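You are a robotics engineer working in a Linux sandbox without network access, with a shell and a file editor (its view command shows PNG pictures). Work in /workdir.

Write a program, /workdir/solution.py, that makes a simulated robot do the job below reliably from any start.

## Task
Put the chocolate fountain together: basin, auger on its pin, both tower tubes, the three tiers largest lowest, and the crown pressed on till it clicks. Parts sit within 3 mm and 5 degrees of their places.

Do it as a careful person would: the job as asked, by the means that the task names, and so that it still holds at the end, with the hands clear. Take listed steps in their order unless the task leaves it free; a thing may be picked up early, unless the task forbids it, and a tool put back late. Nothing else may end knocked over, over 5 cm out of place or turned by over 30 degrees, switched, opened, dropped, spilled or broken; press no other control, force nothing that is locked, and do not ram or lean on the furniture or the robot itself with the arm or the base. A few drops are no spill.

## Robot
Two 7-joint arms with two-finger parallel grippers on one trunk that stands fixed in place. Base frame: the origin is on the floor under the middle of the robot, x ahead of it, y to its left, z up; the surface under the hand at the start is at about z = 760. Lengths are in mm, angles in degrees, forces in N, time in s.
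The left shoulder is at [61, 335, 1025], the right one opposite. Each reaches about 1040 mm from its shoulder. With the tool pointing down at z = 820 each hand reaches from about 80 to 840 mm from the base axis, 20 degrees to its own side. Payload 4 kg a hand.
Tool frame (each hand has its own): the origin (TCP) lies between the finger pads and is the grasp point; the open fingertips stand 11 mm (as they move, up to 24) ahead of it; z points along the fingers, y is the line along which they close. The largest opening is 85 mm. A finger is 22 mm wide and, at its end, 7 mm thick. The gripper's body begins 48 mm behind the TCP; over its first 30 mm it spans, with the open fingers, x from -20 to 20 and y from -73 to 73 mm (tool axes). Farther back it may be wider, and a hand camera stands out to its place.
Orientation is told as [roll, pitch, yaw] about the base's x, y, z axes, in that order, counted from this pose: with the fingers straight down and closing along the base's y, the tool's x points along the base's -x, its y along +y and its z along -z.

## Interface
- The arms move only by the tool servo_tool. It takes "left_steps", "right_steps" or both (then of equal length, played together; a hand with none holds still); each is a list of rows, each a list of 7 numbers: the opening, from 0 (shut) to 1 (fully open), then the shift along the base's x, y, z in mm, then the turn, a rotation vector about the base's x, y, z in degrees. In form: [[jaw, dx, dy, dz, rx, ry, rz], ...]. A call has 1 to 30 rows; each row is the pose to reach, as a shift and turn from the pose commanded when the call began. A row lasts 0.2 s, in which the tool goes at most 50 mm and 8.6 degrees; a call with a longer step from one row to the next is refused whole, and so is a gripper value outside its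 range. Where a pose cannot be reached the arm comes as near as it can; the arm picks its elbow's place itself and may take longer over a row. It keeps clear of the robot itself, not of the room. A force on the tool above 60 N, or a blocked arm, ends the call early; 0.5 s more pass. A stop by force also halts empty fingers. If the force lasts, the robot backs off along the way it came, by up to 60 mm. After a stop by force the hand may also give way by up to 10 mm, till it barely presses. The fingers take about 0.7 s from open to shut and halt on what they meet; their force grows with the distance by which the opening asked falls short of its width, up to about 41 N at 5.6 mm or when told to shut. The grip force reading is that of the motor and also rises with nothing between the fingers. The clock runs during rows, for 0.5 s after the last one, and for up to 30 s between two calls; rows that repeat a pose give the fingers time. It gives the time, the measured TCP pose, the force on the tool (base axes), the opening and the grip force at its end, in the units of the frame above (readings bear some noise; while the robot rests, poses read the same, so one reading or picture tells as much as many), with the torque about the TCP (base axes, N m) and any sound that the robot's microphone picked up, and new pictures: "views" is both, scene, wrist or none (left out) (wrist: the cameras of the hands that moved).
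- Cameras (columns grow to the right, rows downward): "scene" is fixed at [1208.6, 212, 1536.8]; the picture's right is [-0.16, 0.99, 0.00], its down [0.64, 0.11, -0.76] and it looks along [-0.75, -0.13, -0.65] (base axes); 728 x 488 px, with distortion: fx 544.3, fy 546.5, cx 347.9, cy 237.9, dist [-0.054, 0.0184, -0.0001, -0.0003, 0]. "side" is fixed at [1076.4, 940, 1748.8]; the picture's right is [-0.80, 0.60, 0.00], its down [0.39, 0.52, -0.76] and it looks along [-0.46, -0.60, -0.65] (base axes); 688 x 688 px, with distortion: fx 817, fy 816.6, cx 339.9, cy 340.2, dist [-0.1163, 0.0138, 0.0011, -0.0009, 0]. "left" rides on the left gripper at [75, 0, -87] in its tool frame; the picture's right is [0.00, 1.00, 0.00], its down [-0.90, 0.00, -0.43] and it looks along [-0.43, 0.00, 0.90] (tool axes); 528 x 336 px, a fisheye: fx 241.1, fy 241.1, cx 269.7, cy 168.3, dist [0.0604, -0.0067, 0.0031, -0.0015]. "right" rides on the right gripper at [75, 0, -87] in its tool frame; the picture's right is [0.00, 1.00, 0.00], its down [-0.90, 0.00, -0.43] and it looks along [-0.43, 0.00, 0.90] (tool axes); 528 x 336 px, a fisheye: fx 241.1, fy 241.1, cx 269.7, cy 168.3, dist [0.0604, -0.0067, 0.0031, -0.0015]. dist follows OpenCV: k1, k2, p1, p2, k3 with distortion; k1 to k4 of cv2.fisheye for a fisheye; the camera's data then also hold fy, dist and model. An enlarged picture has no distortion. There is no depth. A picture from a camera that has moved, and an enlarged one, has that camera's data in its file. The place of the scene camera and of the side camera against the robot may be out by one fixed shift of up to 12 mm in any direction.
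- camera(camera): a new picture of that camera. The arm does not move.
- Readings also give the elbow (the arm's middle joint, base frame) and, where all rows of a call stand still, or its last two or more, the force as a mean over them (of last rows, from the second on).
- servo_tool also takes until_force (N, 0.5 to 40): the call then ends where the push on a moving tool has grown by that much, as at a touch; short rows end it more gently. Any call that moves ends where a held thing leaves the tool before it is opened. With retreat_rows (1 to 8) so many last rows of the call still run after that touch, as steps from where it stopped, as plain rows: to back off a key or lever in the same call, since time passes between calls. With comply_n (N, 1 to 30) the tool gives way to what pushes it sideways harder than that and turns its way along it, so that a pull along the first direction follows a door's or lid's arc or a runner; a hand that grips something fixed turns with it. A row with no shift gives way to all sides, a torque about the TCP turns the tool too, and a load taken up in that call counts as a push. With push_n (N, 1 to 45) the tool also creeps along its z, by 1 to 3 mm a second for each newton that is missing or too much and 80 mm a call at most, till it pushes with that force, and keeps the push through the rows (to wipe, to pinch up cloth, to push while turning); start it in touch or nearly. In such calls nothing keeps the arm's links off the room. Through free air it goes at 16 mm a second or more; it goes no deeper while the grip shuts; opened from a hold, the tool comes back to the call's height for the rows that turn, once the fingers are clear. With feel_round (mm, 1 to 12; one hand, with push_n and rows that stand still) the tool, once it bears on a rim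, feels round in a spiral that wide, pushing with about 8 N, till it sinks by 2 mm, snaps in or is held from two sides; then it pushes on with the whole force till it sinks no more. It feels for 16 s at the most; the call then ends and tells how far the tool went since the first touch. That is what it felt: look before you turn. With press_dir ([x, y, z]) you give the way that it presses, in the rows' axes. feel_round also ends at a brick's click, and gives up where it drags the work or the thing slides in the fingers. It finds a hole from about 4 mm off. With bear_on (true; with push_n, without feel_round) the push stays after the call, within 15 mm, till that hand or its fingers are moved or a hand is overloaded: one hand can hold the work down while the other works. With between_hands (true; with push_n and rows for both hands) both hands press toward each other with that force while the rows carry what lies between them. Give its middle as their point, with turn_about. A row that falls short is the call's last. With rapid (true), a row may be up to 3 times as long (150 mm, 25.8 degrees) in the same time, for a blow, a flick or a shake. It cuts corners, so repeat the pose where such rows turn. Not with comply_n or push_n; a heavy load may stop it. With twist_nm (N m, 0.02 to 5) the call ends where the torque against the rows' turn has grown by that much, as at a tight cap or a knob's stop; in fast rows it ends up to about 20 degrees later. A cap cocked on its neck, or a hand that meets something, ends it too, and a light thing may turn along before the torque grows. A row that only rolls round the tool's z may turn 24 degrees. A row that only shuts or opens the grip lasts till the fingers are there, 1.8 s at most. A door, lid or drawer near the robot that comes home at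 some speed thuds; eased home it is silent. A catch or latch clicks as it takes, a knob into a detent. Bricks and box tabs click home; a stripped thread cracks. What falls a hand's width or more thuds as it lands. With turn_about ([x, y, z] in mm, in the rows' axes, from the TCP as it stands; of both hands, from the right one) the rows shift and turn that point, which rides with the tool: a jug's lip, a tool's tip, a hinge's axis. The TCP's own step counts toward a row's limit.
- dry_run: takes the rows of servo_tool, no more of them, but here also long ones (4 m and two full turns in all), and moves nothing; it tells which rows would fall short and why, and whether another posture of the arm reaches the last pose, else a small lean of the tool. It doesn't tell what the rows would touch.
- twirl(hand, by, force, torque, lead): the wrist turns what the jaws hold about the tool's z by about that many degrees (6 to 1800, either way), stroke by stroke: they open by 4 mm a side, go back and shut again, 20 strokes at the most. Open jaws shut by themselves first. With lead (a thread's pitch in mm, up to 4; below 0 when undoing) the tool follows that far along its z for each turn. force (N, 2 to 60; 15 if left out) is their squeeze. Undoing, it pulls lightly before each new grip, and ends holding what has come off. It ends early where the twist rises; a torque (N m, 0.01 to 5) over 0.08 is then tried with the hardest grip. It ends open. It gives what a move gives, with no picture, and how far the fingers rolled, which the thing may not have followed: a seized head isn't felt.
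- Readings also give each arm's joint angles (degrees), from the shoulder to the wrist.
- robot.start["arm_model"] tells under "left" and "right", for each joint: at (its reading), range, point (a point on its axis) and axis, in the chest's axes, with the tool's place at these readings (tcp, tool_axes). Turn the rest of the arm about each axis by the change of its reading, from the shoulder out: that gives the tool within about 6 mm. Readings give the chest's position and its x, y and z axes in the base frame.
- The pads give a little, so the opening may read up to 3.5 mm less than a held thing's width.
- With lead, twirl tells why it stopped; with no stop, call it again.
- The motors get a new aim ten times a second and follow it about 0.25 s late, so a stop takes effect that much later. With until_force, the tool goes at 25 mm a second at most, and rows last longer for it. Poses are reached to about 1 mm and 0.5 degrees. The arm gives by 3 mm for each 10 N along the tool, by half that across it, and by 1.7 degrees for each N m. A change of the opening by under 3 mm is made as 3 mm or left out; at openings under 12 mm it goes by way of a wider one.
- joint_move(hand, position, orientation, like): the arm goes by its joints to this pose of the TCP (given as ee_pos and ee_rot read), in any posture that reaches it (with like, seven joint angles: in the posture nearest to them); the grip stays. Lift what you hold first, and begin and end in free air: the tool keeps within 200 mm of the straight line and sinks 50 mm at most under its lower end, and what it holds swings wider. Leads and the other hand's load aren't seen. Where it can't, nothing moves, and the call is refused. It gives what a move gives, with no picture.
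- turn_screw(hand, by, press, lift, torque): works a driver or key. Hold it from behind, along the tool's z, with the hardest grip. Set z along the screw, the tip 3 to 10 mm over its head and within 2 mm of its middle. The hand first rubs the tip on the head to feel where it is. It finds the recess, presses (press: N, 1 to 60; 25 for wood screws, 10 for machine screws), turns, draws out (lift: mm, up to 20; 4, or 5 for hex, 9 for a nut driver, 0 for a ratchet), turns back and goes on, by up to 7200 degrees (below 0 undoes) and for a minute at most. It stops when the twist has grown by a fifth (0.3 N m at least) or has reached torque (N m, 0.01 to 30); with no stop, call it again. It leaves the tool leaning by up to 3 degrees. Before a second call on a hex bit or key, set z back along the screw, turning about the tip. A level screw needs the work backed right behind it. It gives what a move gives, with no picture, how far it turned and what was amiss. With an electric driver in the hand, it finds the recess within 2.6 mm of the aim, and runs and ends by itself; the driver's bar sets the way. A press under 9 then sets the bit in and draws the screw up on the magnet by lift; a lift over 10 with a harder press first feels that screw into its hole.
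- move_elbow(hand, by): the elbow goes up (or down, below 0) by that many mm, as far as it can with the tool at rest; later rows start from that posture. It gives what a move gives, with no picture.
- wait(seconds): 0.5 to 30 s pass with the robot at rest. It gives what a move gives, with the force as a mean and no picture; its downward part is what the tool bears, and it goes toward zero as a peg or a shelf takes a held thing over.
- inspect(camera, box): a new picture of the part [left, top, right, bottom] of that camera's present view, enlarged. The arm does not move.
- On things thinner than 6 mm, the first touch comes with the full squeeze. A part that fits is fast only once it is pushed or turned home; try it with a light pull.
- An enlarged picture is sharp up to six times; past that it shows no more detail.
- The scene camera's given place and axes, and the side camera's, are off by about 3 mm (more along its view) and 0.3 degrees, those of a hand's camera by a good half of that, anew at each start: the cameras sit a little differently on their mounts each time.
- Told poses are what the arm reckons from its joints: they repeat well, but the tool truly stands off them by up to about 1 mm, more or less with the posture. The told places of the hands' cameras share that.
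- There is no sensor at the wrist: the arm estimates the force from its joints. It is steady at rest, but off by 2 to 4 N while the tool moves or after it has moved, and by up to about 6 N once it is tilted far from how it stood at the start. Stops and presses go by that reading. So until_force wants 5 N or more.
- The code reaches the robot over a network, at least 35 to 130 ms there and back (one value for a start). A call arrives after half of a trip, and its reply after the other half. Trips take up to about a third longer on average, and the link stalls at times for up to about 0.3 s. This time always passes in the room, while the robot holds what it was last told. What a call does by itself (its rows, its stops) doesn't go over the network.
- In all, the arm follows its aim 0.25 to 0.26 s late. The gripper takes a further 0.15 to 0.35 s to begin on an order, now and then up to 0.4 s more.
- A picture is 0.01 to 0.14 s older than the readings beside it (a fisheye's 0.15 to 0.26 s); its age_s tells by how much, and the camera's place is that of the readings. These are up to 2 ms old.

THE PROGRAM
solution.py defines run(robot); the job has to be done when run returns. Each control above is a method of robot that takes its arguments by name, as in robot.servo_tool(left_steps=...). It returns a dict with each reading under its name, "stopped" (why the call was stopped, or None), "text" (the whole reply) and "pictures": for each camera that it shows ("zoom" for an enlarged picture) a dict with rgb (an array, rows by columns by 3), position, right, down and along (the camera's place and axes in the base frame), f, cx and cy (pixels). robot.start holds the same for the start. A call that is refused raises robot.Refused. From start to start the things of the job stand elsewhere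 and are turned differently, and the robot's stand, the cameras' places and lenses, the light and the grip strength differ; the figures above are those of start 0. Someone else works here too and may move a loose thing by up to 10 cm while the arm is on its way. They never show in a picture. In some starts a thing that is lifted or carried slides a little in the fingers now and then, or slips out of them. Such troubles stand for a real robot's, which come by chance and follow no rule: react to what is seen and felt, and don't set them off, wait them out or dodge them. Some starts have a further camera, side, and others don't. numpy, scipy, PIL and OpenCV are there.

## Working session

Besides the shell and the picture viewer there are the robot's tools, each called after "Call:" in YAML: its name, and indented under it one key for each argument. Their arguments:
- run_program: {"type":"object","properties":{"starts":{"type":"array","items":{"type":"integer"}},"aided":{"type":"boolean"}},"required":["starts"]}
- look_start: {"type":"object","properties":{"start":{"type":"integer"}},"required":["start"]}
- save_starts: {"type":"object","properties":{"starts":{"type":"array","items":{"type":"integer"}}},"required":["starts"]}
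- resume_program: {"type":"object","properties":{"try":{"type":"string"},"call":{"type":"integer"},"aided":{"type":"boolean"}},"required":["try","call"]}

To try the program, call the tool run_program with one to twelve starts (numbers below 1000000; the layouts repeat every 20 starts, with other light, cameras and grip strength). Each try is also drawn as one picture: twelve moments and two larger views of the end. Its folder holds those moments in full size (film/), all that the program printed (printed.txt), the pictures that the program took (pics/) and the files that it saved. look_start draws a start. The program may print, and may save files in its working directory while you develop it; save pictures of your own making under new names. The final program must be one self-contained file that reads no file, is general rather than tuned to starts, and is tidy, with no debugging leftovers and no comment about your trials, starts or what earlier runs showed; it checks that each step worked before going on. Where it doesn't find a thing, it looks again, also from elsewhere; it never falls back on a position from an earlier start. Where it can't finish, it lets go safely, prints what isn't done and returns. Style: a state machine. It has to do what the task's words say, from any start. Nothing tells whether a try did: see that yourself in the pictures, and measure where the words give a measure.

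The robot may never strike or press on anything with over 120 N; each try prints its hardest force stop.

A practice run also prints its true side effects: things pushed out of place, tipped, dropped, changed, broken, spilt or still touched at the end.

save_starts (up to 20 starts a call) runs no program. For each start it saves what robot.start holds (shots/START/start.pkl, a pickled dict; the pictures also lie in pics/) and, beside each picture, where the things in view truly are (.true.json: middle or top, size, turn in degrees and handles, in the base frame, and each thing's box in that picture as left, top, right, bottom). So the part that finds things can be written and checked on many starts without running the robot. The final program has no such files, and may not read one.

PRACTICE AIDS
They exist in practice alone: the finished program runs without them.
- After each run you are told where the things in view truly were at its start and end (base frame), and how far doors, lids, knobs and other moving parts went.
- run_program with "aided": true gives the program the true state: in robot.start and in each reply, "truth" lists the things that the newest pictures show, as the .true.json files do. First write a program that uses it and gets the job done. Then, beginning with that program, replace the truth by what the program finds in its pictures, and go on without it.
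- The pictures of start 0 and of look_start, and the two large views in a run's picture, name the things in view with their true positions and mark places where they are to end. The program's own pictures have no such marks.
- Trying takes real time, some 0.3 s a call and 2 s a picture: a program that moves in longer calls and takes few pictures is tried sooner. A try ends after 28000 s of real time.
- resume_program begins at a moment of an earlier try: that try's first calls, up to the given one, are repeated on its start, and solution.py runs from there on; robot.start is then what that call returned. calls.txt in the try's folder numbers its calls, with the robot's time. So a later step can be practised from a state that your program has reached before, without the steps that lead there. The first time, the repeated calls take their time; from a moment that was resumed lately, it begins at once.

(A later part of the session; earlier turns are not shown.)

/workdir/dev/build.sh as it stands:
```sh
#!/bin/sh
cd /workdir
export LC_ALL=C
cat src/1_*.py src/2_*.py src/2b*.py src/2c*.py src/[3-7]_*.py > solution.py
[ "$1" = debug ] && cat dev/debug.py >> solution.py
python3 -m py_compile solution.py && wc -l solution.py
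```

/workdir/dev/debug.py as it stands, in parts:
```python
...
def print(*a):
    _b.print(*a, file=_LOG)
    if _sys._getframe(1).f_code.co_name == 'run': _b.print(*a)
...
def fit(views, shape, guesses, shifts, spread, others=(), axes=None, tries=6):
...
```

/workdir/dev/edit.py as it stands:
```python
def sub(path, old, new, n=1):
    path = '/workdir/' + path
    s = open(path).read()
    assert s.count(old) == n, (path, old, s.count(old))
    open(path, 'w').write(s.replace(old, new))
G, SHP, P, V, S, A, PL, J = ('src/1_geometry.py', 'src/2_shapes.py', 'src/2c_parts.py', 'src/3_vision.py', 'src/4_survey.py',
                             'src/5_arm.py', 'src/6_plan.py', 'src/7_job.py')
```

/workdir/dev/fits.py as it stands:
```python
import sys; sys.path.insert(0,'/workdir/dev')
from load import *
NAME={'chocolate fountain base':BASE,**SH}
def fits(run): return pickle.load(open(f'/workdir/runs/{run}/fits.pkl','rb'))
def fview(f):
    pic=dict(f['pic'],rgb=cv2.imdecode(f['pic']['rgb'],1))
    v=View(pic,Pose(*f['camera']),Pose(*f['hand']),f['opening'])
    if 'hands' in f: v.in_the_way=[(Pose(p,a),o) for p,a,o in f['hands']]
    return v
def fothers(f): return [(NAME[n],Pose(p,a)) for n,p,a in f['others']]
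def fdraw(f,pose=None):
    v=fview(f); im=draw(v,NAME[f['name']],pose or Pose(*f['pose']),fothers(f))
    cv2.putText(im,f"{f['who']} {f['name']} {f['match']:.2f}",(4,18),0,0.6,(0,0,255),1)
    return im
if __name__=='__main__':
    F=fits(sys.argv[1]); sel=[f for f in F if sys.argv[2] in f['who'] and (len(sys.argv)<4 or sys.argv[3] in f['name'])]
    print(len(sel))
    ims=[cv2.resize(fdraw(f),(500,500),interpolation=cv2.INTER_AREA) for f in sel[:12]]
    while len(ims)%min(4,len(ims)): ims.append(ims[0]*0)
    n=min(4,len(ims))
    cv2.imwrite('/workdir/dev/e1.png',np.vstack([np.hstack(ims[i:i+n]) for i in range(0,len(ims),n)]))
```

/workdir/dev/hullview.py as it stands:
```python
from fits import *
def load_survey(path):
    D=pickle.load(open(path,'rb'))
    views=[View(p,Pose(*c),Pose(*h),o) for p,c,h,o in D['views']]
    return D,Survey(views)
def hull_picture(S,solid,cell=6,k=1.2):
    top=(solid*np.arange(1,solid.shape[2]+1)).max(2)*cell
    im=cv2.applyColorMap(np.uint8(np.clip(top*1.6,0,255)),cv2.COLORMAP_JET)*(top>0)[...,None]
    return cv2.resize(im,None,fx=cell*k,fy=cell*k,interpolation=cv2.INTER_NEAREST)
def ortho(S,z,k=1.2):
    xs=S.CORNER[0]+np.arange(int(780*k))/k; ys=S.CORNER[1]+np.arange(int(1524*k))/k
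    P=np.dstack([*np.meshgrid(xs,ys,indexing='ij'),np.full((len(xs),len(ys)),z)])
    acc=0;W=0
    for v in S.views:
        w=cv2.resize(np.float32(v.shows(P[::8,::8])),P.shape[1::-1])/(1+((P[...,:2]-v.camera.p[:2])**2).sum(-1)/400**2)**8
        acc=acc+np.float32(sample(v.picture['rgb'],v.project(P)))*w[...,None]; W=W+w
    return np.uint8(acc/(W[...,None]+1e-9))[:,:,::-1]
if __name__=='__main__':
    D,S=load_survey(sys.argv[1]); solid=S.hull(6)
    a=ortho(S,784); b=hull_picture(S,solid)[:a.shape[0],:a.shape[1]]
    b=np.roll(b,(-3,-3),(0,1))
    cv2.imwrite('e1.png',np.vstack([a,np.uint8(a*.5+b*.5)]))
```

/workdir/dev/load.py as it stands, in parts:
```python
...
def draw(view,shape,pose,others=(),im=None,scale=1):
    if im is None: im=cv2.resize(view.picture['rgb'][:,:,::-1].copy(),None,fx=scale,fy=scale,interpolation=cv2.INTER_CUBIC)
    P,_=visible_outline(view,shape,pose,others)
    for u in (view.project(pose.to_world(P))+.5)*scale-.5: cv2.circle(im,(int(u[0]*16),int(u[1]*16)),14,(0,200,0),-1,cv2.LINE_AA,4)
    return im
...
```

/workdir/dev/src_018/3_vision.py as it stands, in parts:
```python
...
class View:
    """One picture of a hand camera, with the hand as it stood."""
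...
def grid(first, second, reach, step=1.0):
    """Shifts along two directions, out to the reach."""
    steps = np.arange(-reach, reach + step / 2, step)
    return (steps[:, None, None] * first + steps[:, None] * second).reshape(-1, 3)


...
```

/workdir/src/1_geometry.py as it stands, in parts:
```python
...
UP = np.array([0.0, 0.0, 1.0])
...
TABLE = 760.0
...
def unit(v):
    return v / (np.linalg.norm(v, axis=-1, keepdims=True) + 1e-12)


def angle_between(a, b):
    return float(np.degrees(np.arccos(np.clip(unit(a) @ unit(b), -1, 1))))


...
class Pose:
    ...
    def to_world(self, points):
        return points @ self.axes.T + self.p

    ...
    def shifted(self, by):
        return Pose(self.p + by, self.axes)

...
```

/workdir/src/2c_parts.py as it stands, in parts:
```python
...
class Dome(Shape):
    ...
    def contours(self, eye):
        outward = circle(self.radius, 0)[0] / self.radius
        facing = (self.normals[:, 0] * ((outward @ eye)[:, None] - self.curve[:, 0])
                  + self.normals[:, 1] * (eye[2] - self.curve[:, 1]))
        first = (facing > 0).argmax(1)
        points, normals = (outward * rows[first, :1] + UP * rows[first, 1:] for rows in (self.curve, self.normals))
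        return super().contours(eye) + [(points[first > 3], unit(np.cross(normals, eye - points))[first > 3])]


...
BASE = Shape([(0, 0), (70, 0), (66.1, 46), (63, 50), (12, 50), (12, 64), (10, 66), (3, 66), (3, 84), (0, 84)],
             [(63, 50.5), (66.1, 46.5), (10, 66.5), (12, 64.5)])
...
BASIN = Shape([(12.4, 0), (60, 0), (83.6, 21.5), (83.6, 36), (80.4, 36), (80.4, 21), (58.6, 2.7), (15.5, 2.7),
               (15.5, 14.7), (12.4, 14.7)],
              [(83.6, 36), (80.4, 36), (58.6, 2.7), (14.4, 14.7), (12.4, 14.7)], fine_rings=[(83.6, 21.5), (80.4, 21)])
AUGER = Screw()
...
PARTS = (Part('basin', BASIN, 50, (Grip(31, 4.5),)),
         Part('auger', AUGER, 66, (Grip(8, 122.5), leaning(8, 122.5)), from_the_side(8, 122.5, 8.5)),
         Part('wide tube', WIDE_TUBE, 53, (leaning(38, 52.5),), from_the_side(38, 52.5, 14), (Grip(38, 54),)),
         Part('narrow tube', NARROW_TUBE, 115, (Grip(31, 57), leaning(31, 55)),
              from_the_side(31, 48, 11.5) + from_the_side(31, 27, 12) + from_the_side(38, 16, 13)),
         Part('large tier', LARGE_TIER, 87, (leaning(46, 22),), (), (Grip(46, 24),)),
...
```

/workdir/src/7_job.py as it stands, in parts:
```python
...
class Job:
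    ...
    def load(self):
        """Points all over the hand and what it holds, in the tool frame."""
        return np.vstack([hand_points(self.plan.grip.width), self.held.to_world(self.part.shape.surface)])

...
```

```bash
cd /workdir; sh dev/build.sh debug; for s in 3 16 15; do echo == $s; grep -E "plan|way|left the tool" runs/020_start$s/log.txt | cut -c1-200 | sed 's/array//g; s/  */ /g'; done; ls runs/020_start*/drops.pkl; grep -h -E "verify auger" runs/020_start*/log.txt | sed 's/.*dyaw/dyaw/' | tr '\n' ' '
```

```text
1601 solution.py
== 3
 plan left (31, 4, 0, 0, 0) 53.0 [ -7. 41. -27. 109. 29. 37. 22.] [ 19. 44. -32. 91. 27. 54. 44.] 0 17
 plan right (8, 122, 0, 0, 0) 30.0 [ 6. 35. -31. 88. 19. 63. 30.] [ 25. 36. -31. 74. 18. 74. 5.] 0 1
 way [([ 506., -121., 939.]), ([ 506., -121., 989.]), ([ 506., -121., 989.]), ([ 506., -121., 1016.]), ([ 456., 20., 1016.])]
 plan right (38, 52, 45, -11, 0) 60.0 [-40. 59. -37. 84. -9. 67. 122.] [-12. 50. -47. 99. -18. 38. 98.] 0 1
 way [([ 520., -303., 858.]), ([ 520., -303., 888.]), ([ 520., -303., 888.]), ([ 520., -303., 1069.]), ([ 458., 12., 1069.])]
 plan right (31, 57, 0, 0, 0) 53.0 [-31. 32. -28. 111. 22. 42. 50.] [ 22. 39. -36. 76. 22. 73. 92.] 0 2
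 way [([ 457., -409., 861.]), ([ 457., -409., 881.]), ([ 457., -323., 881.]), ([ 457., -323., 1072.]), ([ 456., 20., 1072.])]
 plan left (46, 22, 45, -11, 0) 68.0 [-71. 58. -29. 88. -13. 65. 132.] [-22. 47. -53. 112. -20. 22. 93.] 0 2
 way [([426., 546., 824.]), ([426., 546., 854.]), ([445., 209., 854.]), ([ 445., 209., 1036.]), ([ 455., 28., 1036.])]
 plan right (38, 22, 0, 0, 0) 60.0 [ 8. 37. -33. 116. 33. 37. 57.] [ 24. 39. -32. 78. 21. 68. 33.] 1 2
 way [([ 390., -131., 824.]), ([ 390., -131., 914.]), ([ 390., -131., 914.]), ([ 390., -131., 1035.]), ([ 455., 20., 1035.])]
 plan right (38, 18, 0, 0, 0) 60.0 [-10. 34. -29. 121. 31. 32. 48.] [ 25. 37. -31. 76. 19. 72. 4.] 0 2
 plan right (54, 9, 0, 0, 0) 76.0 [-31. 32. -27. 129. 34. 26. 67.] [ 24. 36. -31. 73. 18. 76. 20.] 0 2
 way [([ 375., -390., 810.]), ([ 375., -390., 830.]), ([ 383., -349., 830.]), ([ 383., -349., 1021.]), ([ 456., 20., 1021.])]
== 16
 plan left (31, 4, 0, 0, 0) 53.0 [-12. 43. -28. 103. 30. 41. 42.] [ 11. 45. -32. 88. 27. 55. 53.] 0 17
 plan right (8, 122, 0, 0, 0) 30.0 [ 10. 45. -29. 69. 21. 71. 4.] [ 30. 46. -30. 55. 21. 83. -9.] 0 1
 plan right (38, 66, -75, 0, 12) 60.0 [-18. 60. -34. 67. 22. 66. 108.] [ 54. 59. -25. 110. 112. 90. 21.] 80 90
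 plan right (31, 57, 0, 0, 0) 53.0 [-24. 29. -28. 118. 21. 38. 41.] [ 29. 47. -30. 57. 22. 81. -9.] 0 11
 way [([ 424., -347., 862.]), ([ 424., -347., 882.]), ([ 428., -326., 882.]), ([ 428., -326., 1072.]), ([ 503., 68., 1072.])]
 plan left (46, 22, 45, -11, 0) 68.0 [-58. 65. -32. 71. -6. 77. 128.] [-20. 51. -42. 92. -18. 51. 106.] 0 21
 way [([497., 518., 826.]), ([497., 518., 846.]), ([503., 254., 846.]), ([ 503., 254., 1036.]), ([ 507., 78., 1036.])]
 plan right (38, 20, 45, -11, 0) 60.0 [ 69. 46. 10. 115. 65. 43. -150.] [ 45. 31. -16. 110. 89. 36. -117.] 1 12
 way [([437., -80., 824.]), ([437., -80., 844.]), ([437., -80., 844.]), ([ 437., -80., 1035.]), ([ 496., 68., 1035.])]
 plan right (38, 18, 0, 0, 0) 60.0 [ -6. 37. -30. 115. 30. 36. 46.] [ 29. 47. -30. 57. 22. 81. -9.] 180 186
 plan right (54, 9, 0, 0, 0) 76.0 [-24. 45. -28. 98. 29. 44. 57.] [ 28. 47. -35. 54. 25. 85. 95.] 0 2
 way [([ 536., -383., 811.]), ([ 536., -383., 831.]), ([ 530., -293., 831.]), ([ 530., -293., 1021.]), ([ 505., 70., 1021.])]
== 15
 plan left (31, 4, 0, 0, 0) 53.0 [-13. 43. -38. 111. 41. 40. 130.] [ 10. 39. -41. 105. 33. 48. 127.] 13 30
 plan right (8, 122, 0, 0, 0) 30.0 [ 10. 33. -29. 91. 18. 61. -3.] [ 33. 36. -30. 74. 18. 74. -17.] 0 1
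 plan right (38, 52, 45, -11, 0) 60.0 [-50. 52. -37. 102. -17. 51. 123.] [ 4. 56. -41. 79. -12. 64. 108.] 0 12
 #231 servo_tool [474.0, -320.3, 1007.6] F [-0.2, 1.4, 0.6] w 23.1 ['heard: thud', 'stopped in row 5 (right hand): the held thing left the tool']
trouble stopped in row 5 (right hand): the held thing left the tool; the commanded pose is now the measured one
runs/020_start1/drops.pkl
runs/020_start12/drops.pkl
runs/020_start16/drops.pkl
runs/020_start17/drops.pkl
runs/020_start2/drops.pkl
runs/020_start3/drops.pkl
runs/020_start5/drops.pkl
runs/020_start8/drops.pkl
runs/020_start9/drops.pkl
dyaw=1.5 dyaw=0.8 dyaw=2.8 dyaw=-0.8 dyaw=-0.4 
```

```bash
cd /workdir/dev; cat > fallen.py <<'E'
from hullview import *
PART={p.name:p for p in PARTS}; NM={id(v):k for k,v in SH.items()}
def unpack(d): return View(dict(d['pic'],rgb=cv2.imdecode(d['pic']['rgb'],1)),Pose(*d['camera']),Pose(*d['hand']),d['opening'])
def samples(pat='020_*'):
    for f in sorted(glob.glob(f'/workdir/runs/{pat}/drops.pkl')):
        D=pickle.load(open(f,'rb'))
        for name,(middle,looks) in D['looks'].items():
            t=D['truth'][NM[id(PART[name].shape)]]
            if t['centre'][2]<900 and looks: yield f.split('/')[-2],D,PART[name],t,middle,[unpack(l) for l in looks]
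if __name__=='__main__':
    ims=[]
    for run,D,part,t,middle,views in samples():
        print(run,part.name,t['centre'],t['tilt'],len(views))
        im=cv2.resize(views[0].picture['rgb'][:,:,::-1],(260,260),interpolation=cv2.INTER_AREA)
        cv2.putText(im,f"{run[9:]} {part.name} {t['tilt']}",(3,14),0,.5,(0,0,255),1); ims.append(im)
    while len(ims)%6: ims.append(ims[0]*0)
    cv2.imwrite('e1.png',np.vstack([np.hstack(ims[i:i+6]) for i in range(0,len(ims),6)]))
E
python3 fallen.py | wc -l
```

```text
19
```

View /workdir/dev/e1.png

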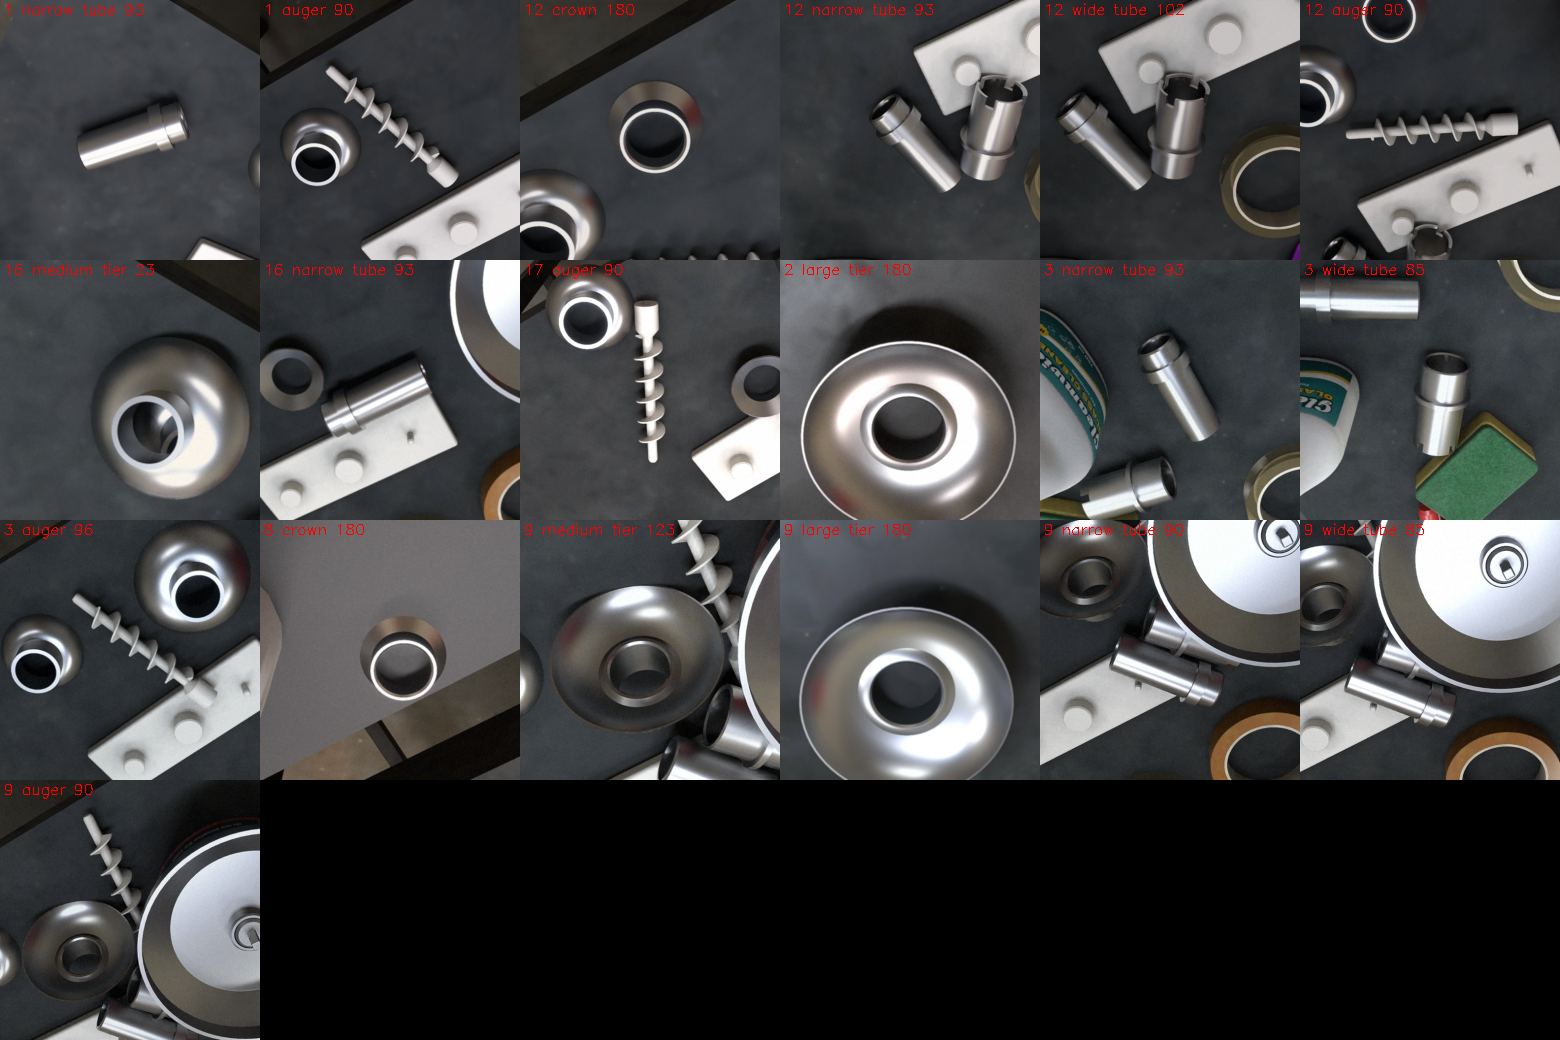

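```bash
cd /workdir/dev; python3 - <<'E'
from edit import *
sub(P, '''        first = (facing > 0).argmax(1)
''', '''        first = ((facing > 0) != (facing[:, :1] > 0)).argmax(1)
''')
E
cat > t24.py <<'E'
from fallen import *
import time
def resting(shape, tilt, yaw, spin=0):
    axes = Rotation.from_euler('ZYZ', [yaw, tilt, spin], degrees=True).as_matrix()
    lowest = ((shape.surface - UP * shape.height / 2) @ axes[2]).min()
    return Pose(UP * (TABLE - lowest) - axes[:, 2] * shape.height / 2, axes)
def any_way(shape):
    tilts = range(60, 121, 10) if shape.slender else range(0, 181, 9)
    step = 6 if shape.slender else 9
    return [resting(shape, tilt, yaw, spin) for tilt in tilts for spin in range(0, 360, 90 if shape is AUGER else 360)
            for yaw in np.linspace(0, 360, int(1 + 360 / step * np.sin(np.radians(tilt))), endpoint=False)]
def find(views, shape, middle, others=()):
    poses=[p.shifted(middle*[1,1,0]) for p in any_way(shape)]
    res=[]
    for view in views:
        rough,m=fit([view],shape,poses,grid(*np.eye(3)[:2],21,1.5),[2,2,3,5,5,15],others,tries=15)
        sight=unit(view.camera.p-rough.p)
        pose,m2=fit(views,shape,[rough],np.outer(np.arange(-15,40),sight),[1.5,1.5,1.5,3,3,10],others)
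        res.append((pose,m2,m))
    return res
if __name__=='__main__':
    ims=[];k=int(sys.argv[1])
    for i,(run,D,part,t,middle,views) in enumerate(samples()):
        if i%2!=k: continue
        t0=time.time(); tower=[(BASE,Pose(D['axis'])),(BASIN,Pose(D['axis']+UP*50))]
        res=find(views,part.shape,middle,tower)
        print(run[9:],part.name,t['tilt'],round(time.time()-t0),' | '.join(f"{m:.2f}>{m2:.2f} e={np.linalg.norm(p.to_world(UP*part.shape.height/2)-t['centre']):.1f} t={angle_between(p.z,UP):.0f}" for p,m2,m in res),flush=True)
        best=max(res,key=lambda r:r[1])[0]
        ims.append(cv2.resize(draw(views[0],part.shape,best,tower),(380,380),interpolation=cv2.INTER_AREA))
    while len(ims)%5: ims.append(ims[0]*0)
    cv2.imwrite(f'e{k+1}.png',np.vstack([np.hstack(ims[i:i+5]) for i in range(0,len(ims),5)]))
E
export OMP_NUM_THREADS=1 OPENBLAS_NUM_THREADS=1; (timeout 560 python3 t24.py 0 > o0.txt 2>&1 & timeout 560 python3 t24.py 1 > o1.txt 2>&1; wait); cat o0.txt o1.txt
```

```text
1 narrow tube 93 34 0.46>0.35 e=0.6 t=93 | 0.44>0.36 e=0.6 t=93 | 0.40>0.35 e=0.6 t=93
12 crown 180 31 0.62>0.43 e=0.9 t=179 | 0.67>0.42 e=0.9 t=179 | 0.63>0.43 e=0.9 t=179
12 wide tube 102 44 0.41>0.33 e=1.0 t=102 | 0.48>0.31 e=1.0 t=102 | 0.52>0.32 e=1.0 t=102
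16 medium tier 23 25 0.55>0.55 e=0.4 t=23 | 0.67>0.55 e=0.5 t=23 | 0.73>0.55 e=0.5 t=23
17 auger 90 113 0.56>0.39 e=1.1 t=89 | 0.61>0.36 e=1.1 t=89 | 0.49>0.36 e=3.3 t=91
3 narrow tube 93 33 0.36>0.33 e=0.6 t=93 | 0.42>0.33 e=0.5 t=93 | 0.36>0.33 e=0.6 t=93
3 auger 96 109 0.47>0.40 e=1.1 t=95 | 0.60>0.38 e=1.5 t=96 | 0.62>0.41 e=1.4 t=95
9 medium tier 123 27 0.60>0.51 e=0.5 t=123 | 0.56>0.52 e=0.6 t=123 | 0.40>0.50 e=0.5 t=123
9 narrow tube 90 26 0.44>0.18 e=57.4 t=117 | 0.38>0.22 e=32.4 t=70 | 0.44>0.35 e=2.4 t=90
9 auger 90 73 0.47>0.35 e=1.3 t=89 | 0.50>0.36 e=1.6 t=89 | 0.65>0.22 e=5.2 t=97
1 auger 90 131 0.48>0.44 e=0.4 t=90 | 0.63>0.45 e=0.4 t=90 | 0.66>0.44 e=0.3 t=89
12 narrow tube 93 35 0.39>0.31 e=1.2 t=94 | 0.38>0.31 e=1.2 t=94 | 0.38>0.32 e=1.3 t=94
12 auger 90 126 0.51>0.34 e=3.0 t=89 | 0.63>0.37 e=2.3 t=90 | 0.62>0.36 e=2.2 t=90
16 narrow tube 93 34 0.38>0.28 e=1.6 t=91 | 0.43>0.34 e=1.5 t=93 | 0.38>0.30 e=1.4 t=93
2 large tier 180 27 0.45>0.26 e=31.6 t=42 | 0.59>0.73 e=0.9 t=180 | 0.56>0.73 e=0.9 t=180
3 wide tube 85 13 0.48>0.48 e=1.3 t=85
8 crown 180 27 0.40>0.20 e=13.3 t=171 | 0.42>0.22 e=13.5 t=165 | 0.43>0.23 e=15.9 t=165
9 large tier 180 28 0.45>0.24 e=43.2 t=44 | 0.65>0.69 e=0.8 t=180 | 0.55>0.69 e=0.8 t=180
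9 wide tube 85 25 0.80>0.34 e=23.7 t=118 | 0.42>0.40 e=0.7 t=85 | 0.39>0.19 e=19.7 t=118
```

```bash
cd /workdir; ls; wc -l src/*; cat src/1_geometry.py src/2_shapes.py src/2b_hand.py src/2c_parts.py
```

```text
__pycache__
dev
pics
runs
shots
solution.py
src
start0
   98 src/1_geometry.py
   78 src/2_shapes.py
   45 src/2b_hand.py
  129 src/2c_parts.py
  176 src/3_vision.py
  134 src/4_survey.py
  202 src/5_arm.py
  131 src/6_plan.py
  532 src/7_job.py
 1525 total
"""Puts the chocolate fountain together, part by part, with the two hand cameras as its eyes.

Lengths are in mm, angles in degrees and forces in N. A part's own frame has its origin in
the middle of its foot and its z along its axis.
"""
from dataclasses import dataclass
from functools import cache, cached_property

import cv2
import numpy as np
from scipy import ndimage
from scipy.spatial.transform import Rotation

UP = np.array([0.0, 0.0, 1.0])
FINGERS_DOWN = np.diag([-1.0, 1.0, -1.0])
TABLE = 760.0
STAND = 12.0                    # thickness of the drying stand that parts may be on
SIDE = {'left': 1, 'right': -1}


# ---------------------------------------------------------------------------- geometry

def rotation(vector):
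    return Rotation.from_rotvec(vector, degrees=True).as_matrix()


def rotation_vector(matrix):
    return Rotation.from_matrix(matrix).as_rotvec(degrees=True)


def hand_axes(yaw, lean=0.0):
    """Tool axes for fingers that point down, leant toward the camera's side, then yawed."""
    return Rotation.from_euler('ZY', [yaw, lean], degrees=True).as_matrix() @ FINGERS_DOWN


def unit(v):
    return v / (np.linalg.norm(v, axis=-1, keepdims=True) + 1e-12)


def angle_between(a, b):
    return float(np.degrees(np.arccos(np.clip(unit(a) @ unit(b), -1, 1))))


def wrap(angle, period=360.0):
    return (angle + period / 2) % period - period / 2


def square_mean(yaws, weights):
    """The mean yaw of a square, which looks the same after each quarter turn."""
    return float(np.degrees(np.angle(np.sum(weights * np.exp(4j * np.radians(yaws))))) / 4)


class Pose:
    def __init__(self, p, axes=np.eye(3)):
        self.p = np.array(p, float)
        self.axes = np.array(axes, float)

    def __matmul__(self, other):
        return Pose(self.to_world(other.p), self.axes @ other.axes)

    def to_world(self, points):
        return points @ self.axes.T + self.p

    def to_local(self, points):
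        return (points - self.p) @ self.axes

    def inverse(self):
        return Pose(-self.p @ self.axes, self.axes.T)

    def shifted(self, by):
        return Pose(self.p + by, self.axes)

    def nudged(self, q):
        """Shifted by q[:3] and turned by q[3:], both in the pose's own axes."""
        return self @ Pose(q[:3], rotation(q[3:]))

    def toward(self, other, share):
        turn = rotation_vector(other.axes @ self.axes.T)
        return Pose(self.p + share * (other.p - self.p), rotation(share * turn) @ self.axes)

    def gap_to(self, other):
        """Distance and angle to the other pose."""
        turn = rotation_vector(other.axes @ self.axes.T)
        return float(np.linalg.norm(other.p - self.p)), float(np.linalg.norm(turn))

    @property
    def z(self):
        return self.axes[:, 2]

    @property
    def upright(self):
        return bool(self.z[2] > 0.7)

    @property
    def yaw(self):
        return float(np.degrees(np.arctan2(self.axes[1, 0], self.axes[0, 0])))


# ---------------------------------------------------------------------------- shapes

def circle(radius, height):
    """Points on a ring round the z axis, and the ring's direction at each."""
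    a = np.linspace(0, 2 * np.pi, int(np.clip(2.5 * radius, 20, 80)), endpoint=False)
    return (np.stack([radius * np.cos(a), radius * np.sin(a), 0 * a + height], 1),
            np.stack([-np.sin(a), np.cos(a), 0 * a], 1))


def segment(a, b, spacing=2.0):
    """Points on a straight edge, and its direction at each."""
    a, b = np.array(a, float), np.array(b, float)
    n = max(2, int(np.linalg.norm(b - a) / spacing))
    return a + np.outer((np.arange(n) + 0.5) / n, b - a), np.tile(unit(b - a), (n, 1))


class Shape:
    """A turned body: its section in (radius, height), its straight walls and its sharp rings, plain and fine."""

    CELL, AROUND = 0.25, 80

    def __init__(self, section, rings, walls=(), fine_rings=(), other_edges=()):
        self.section = self.envelope = np.array(section, float)
        self.radius, self.height = self.section.max(0)
        self.slender = self.height > 3 * self.radius
        self.walls = walls
        self.edges = [circle(*ring) for ring in rings] + list(other_edges)
        self.fine_edges = [circle(*ring) for ring in fine_rings]
        cells = np.zeros((int(self.height / self.CELL) + 9, int(self.radius / self.CELL) + 5), np.uint8)
        cv2.fillPoly(cells, [np.int32(np.round(self.section / self.CELL) + [0, 4])], 1)
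        self.solid = cv2.erode(cells, np.ones((3, 3), np.uint8)) > 0

    def contours(self, eye):
        """The lines along which the smooth faces turn away from the eye."""
        reach, bearing = np.hypot(eye[0], eye[1]), np.arctan2(eye[1], eye[0])
        lines = []
        for radius, low, high in self.walls:
            if reach > 1.5 * radius:
                for a in bearing + np.array([1, -1]) * np.arccos(radius / reach):
                    x, y = radius * np.cos(a), radius * np.sin(a)
                    lines.append(segment([x, y, low], [x, y, high]))
        return lines

    def outline(self, eye, fine=True):
        """Points and directions of the edges and contours."""
        lines = self.edges + self.contours(eye) + (self.fine_edges if fine else [])
        return tuple(np.vstack(rows) for rows in zip(*lines))

    def contains(self, points):
        column = np.minimum(np.hypot(points[..., 0], points[..., 1]) / self.CELL, self.solid.shape[1] - 1)
        row = np.clip(points[..., 2] / self.CELL + 4, 0, self.solid.shape[0] - 1)
        return self.solid[np.int32(row + 0.5), np.int32(column + 0.5)]

    def hides(self, points, eye):
        """Which of the points the body hides from the eye (all in the body's frame)."""
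        rays = unit(eye - points)
        size = np.hypot(self.radius, self.height / 2)
        nearest = (([0, 0, self.height / 2] - points) * rays).sum(1)
        steps = np.maximum(nearest - size, 0.5)[:, None] + np.arange(0, 2 * size, 0.7)
        return self.contains(points[:, None] + steps[..., None] * rays[:, None]).any(1)

    @cached_property
    def distances(self):
        free = np.ones((int(self.height) + 2 * self.AROUND, int(self.radius) + self.AROUND), np.uint8)
        cv2.fillPoly(free, [np.int32(np.round(self.envelope) + [0, self.AROUND])], 0)
        return ndimage.distance_transform_edt(free)

    def distance(self, points):
        """How far the points are from the body, up to AROUND."""
        column = np.minimum(np.hypot(points[..., 0], points[..., 1]), self.distances.shape[1] - 1)
        row = np.clip(points[..., 2] + self.AROUND, 0, self.distances.shape[0] - 1)
        return self.distances[np.int32(row + 0.5), np.int32(column + 0.5)]

    @cached_property
    def surface(self):
        return np.vstack([circle(r, z)[0][::2] for r, z in self.envelope if r > 0.4 * self.radius])


def fingertip(opening):
    """How far the fingertips stand ahead of the TCP."""
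    return -32.75 + np.sqrt(57.15 ** 2 - ((opening - 12) / 2) ** 2)


def hand_boxes(opening):
    """The fingers and the palm as boxes in the tool frame: rows of lowest and highest corner."""
    tip, y = fingertip(opening), opening / 2
    finger = np.array([[[-11, y, tip - 38], [11, y + 7.5, tip]],
                       [[-11, y + 6, tip - 46], [11, y + 14, tip - 6]],
                       [[-20, y - 4, tip - 60], [20, y + 31, tip - 38]],
                       [[-20, 0, -98], [20, max(y + 31, 64), tip - 58]]])
    other = np.sort(finger * [1, -1, 1], axis=1)
    return np.vstack([finger, other, [[[-38, -42, -105], [38, 42, -68]], [[-20, -42, -70], [20, 42, -48]]]])


def hand_hides(opening, points, eye):
    """Which of the points the hand hides from the eye (all in the tool frame)."""
    rays = points - eye + 1e-9
    hidden = np.zeros(points.shape[:-1], bool)
    for low, high in hand_boxes(opening):
        a, b = (low - 1 - eye) / rays, (high + 1 - eye) / rays
        enter, leave = np.minimum(a, b).max(-1), np.maximum(a, b).min(-1)
        hidden |= (enter < leave) & (enter < 1) & (leave > 0)
    return hidden


WRIST_BOXES = np.array([[[-38, -38, -260], [38, 38, -105]], [[-55, -25, -122], [-28, 25, -87]],
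                        [[38, -15, -125], [98, 15, -87]], [[30, -46, -167], [76, 46, -143]],
                        [[-55, -60, -365], [55, 60, -260]]])


@cache
def hand_points(opening):
    """Points all over the hand and wrist, in the tool frame."""
    points = []
    for low, high in np.vstack([hand_boxes(opening), WRIST_BOXES]):
        spacing = 7 if high[2] > -30 else 18
        counts = np.int32(np.ceil((high - low) / spacing)) + 1
        cells = np.indices(counts).reshape(3, -1).T
        outside = ((cells == 0) | (cells == counts - 1)).any(1)
        points.append(low + (high - low) * cells[outside] / (counts - 1))
    return np.vstack(points)


def square(half, height):
    corners = [(half, half), (-half, half), (-half, -half), (half, -half)]
    return [segment([*a, height], [*b, height], 0.8) for a, b in zip(corners, corners[1:] + corners[:1])]


class Dome(Shape):
    """A tier: a dome that carries a neck, with a hub that reaches down inside it."""

    def __init__(self, radius, neck, bore, shoulder, hub, height):
        wide = 1.03 * radius
        a = np.linspace(np.arccos(radius / wide), np.arccos(neck / wide), 61)
        high = shoulder / np.ptp(np.sin(a))
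        self.curve = np.stack([wide * np.cos(a), high * (np.sin(a) - np.sin(a[0]))], 1)
        self.normals = np.stack([high * np.cos(a), wide * np.sin(a)], 1)
        outside = self.curve[::10]
        section = [*outside, (neck, height), (bore, height), (bore, hub), (neck, hub), *(outside[::-1] - [2, 2]).clip(0)]
        super().__init__(section, [(radius, 0), (neck, height), (bore, height)], [(neck, shoulder + 2, height)], [(bore, hub)])

    def contours(self, eye):
        outward = circle(self.radius, 0)[0] / self.radius
        facing = (self.normals[:, 0] * ((outward @ eye)[:, None] - self.curve[:, 0])
                  + self.normals[:, 1] * (eye[2] - self.curve[:, 1]))
        first = ((facing > 0) != (facing[:, :1] > 0)).argmax(1)
        points, normals = (outward * rows[first, :1] + UP * rows[first, 1:] for rows in (self.curve, self.normals))
        return super().contours(eye) + [(points[first > 3], unit(np.cross(normals, eye - points))[first > 3])]


class Screw(Shape):
    """The auger: a hub, a shaft and a flight that starts and ends on the x side, square to its socket."""

    FLIGHT, PITCH, START, TURNS = 11.5, 18.92, 26.2, 5
    END = START + TURNS * PITCH

    def __init__(self):
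        a = np.linspace(0, 2 * np.pi * self.TURNS, 36 * self.TURNS)
        helix = np.stack([self.FLIGHT * np.cos(a), self.FLIGHT * np.sin(a), self.START + self.PITCH * a / (2 * np.pi)], 1)
        end = self.END
        super().__init__([(0, 0), (9.25, 0), (9.25, 22), (4, 28), (4, 138.6), (2.6, 140), (0, 140)],
                         [(9.25, 0), (4, 138.6), (2.6, 140)], [(9.25, 0, 22), (4, end, 138)], [],
                         [(helix, unit(np.gradient(helix, axis=0))), segment([5, 0, end], [11, 0, end], 0.5)])
        self.radius = self.FLIGHT
        self.envelope = np.vstack([self.section[:3], [(self.FLIGHT, self.START), (self.FLIGHT, end), (4, end)], self.section[4:]])

    def contains(self, points):
        x, y, z = np.moveaxis(points, -1, 0)
        off = wrap(z - self.START - self.PITCH * np.arctan2(y, x) / (2 * np.pi), self.PITCH)
        turns = (z - off - self.START) / self.PITCH
        flight = (np.hypot(x, y) < self.FLIGHT - 0.4) & (abs(off + 0.6) < 0.5) & (turns > 0) & (turns < self.TURNS)
        return flight | super().contains(points)


BASE = Shape([(0, 0), (70, 0), (66.1, 46), (63, 50), (12, 50), (12, 64), (10, 66), (3, 66), (3, 84), (0, 84)],
             [(63, 50.5), (66.1, 46.5), (10, 66.5), (12, 64.5)])
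PIN = Shape([(0, 0), (3, 0), (3, 84), (0, 84)], [], other_edges=square(2.6, 84))
BASIN = Shape([(12.4, 0), (60, 0), (83.6, 21.5), (83.6, 36), (80.4, 36), (80.4, 21), (58.6, 2.7), (15.5, 2.7),
               (15.5, 14.7), (12.4, 14.7)],
              [(83.6, 36), (80.4, 36), (58.6, 2.7), (14.4, 14.7), (12.4, 14.7)], fine_rings=[(83.6, 21.5), (80.4, 21)])
AUGER = Screw()
FLIGHT_END = Shape(AUGER.section, [], other_edges=[segment([4.6, 0, Screw.END], [11.2, 0, Screw.END], 0.25)])
WIDE_TUBE = Shape([(16.2, 0), (19, 0), (19, 46), (23, 46), (23, 50), (19, 50), (19, 75), (18.2, 76), (17.2, 76), (16.2, 75)],
                  [(19, 0), (23, 46), (23, 50), (19, 50), (19.1, 75), (18.2, 76), (16.2, 75)],
                  [(19, 0, 46), (23, 46, 50), (19, 50, 75)], [(17.2, 76), (16.3, 0)])
NARROW_TUBE = Shape([(12.6, 0), (15.5, 0), (15.5, 14), (19, 14), (19, 24), (15.5, 24), (15.5, 86), (14.5, 88), (12.6, 88)],
                    [(15.5, 0), (19, 14), (19, 24.2), (15.5, 24.2), (14.5, 88), (12.6, 88)],
                    [(15.5, 0, 14), (19, 14, 24), (15.5, 24, 86)], [(15.3, 86), (12.6, 0)])
LARGE_TIER = Dome(58, 22.8, 19.6, 23, 18, 38)
MEDIUM_TIER = Dome(46, 19.2, 16.1, 16.5, 14.5, 41)
SMALL_TIER = Dome(34.9, 19.2, 16.1, 14, 12.2, 35)
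CROWN = Shape([(15.8, 0), (18.8, 0), (18.8, 13), (26.8, 20.3), (26.1, 22), (15.7, 14.5)],
              [(26.1, 22), (15.7, 14.5), (18.8, 0)], [(18.8, 0, 13)], [(26.7, 20.3), (15.9, 0)])


@dataclass(frozen=True)
class Grip:
    """The hand leans from the part's axis, and the axis crosses a point of the pads at that height."""

    width: float
    height: float
    lean: float = 0.0
    across: float = 0.0         # the point of the pads: along the tool's x, and back from the tips
    back: float = 0.0

    @property
    def point(self):
        return np.array([self.across, 0, fingertip(self.width) - self.back])

    def hand(self, spin):
        """The hand's pose in the part's frame."""
        axes = hand_axes(spin, self.lean)
        return Pose(UP * self.height - axes @ self.point, axes)


@dataclass(frozen=True, eq=False)
class Part:
    name: str
    shape: Shape
    seat: float                 # height of its foot over the base's foot, once it is in place
    grips: tuple                # for when it stands, the best first
    side_grips: tuple = ()      # for when it lies
    spare_grips: tuple = ()     # only fit for setting it down elsewhere


def leaning(width, height):
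    """A grip that leaves the axis free above the part, so that the tower can pass by the palm."""
    return Grip(width, height, 45, -11)


def from_the_side(width, height, depth):
    """Grips for a part that lies: the pads keep above that height and reach that deep past its axis."""
    grips = []
    for lean in (60, 75, 90, -60, -75):
        cos, sin = np.cos(np.radians(lean)), abs(np.sin(np.radians(lean)))
        back = (depth - 11 * cos) / sin
        grips.append(Grip(width, height + 11 * sin + back * cos, lean, 0, back))
    return tuple(grips)


PARTS = (Part('basin', BASIN, 50, (Grip(31, 4.5),)),
         Part('auger', AUGER, 66, (Grip(8, 122.5), leaning(8, 122.5)), from_the_side(8, 122.5, 8.5)),
         Part('wide tube', WIDE_TUBE, 53, (leaning(38, 52.5),), from_the_side(38, 52.5, 14), (Grip(38, 54),)),
         Part('narrow tube', NARROW_TUBE, 115, (Grip(31, 57), leaning(31, 55)),
              from_the_side(31, 48, 11.5) + from_the_side(31, 27, 12) + from_the_side(38, 16, 13)),
         Part('large tier', LARGE_TIER, 87, (leaning(46, 22),), (), (Grip(46, 24),)),
         Part('medium tier', MEDIUM_TIER, 126, (Grip(38, 22), leaning(38, 20))),
         Part('small tier', SMALL_TIER, 156, (Grip(38, 18), leaning(38, 17))),
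         Part('crown', CROWN, 192.5, (Grip(54, 9), Grip(54, 13, 25, 0, 4))))
FLAT_ON_CROWN = Grip(39, CROWN.height + 11, 89, 0, 14)      # the fingers' sides lie across its rim
```

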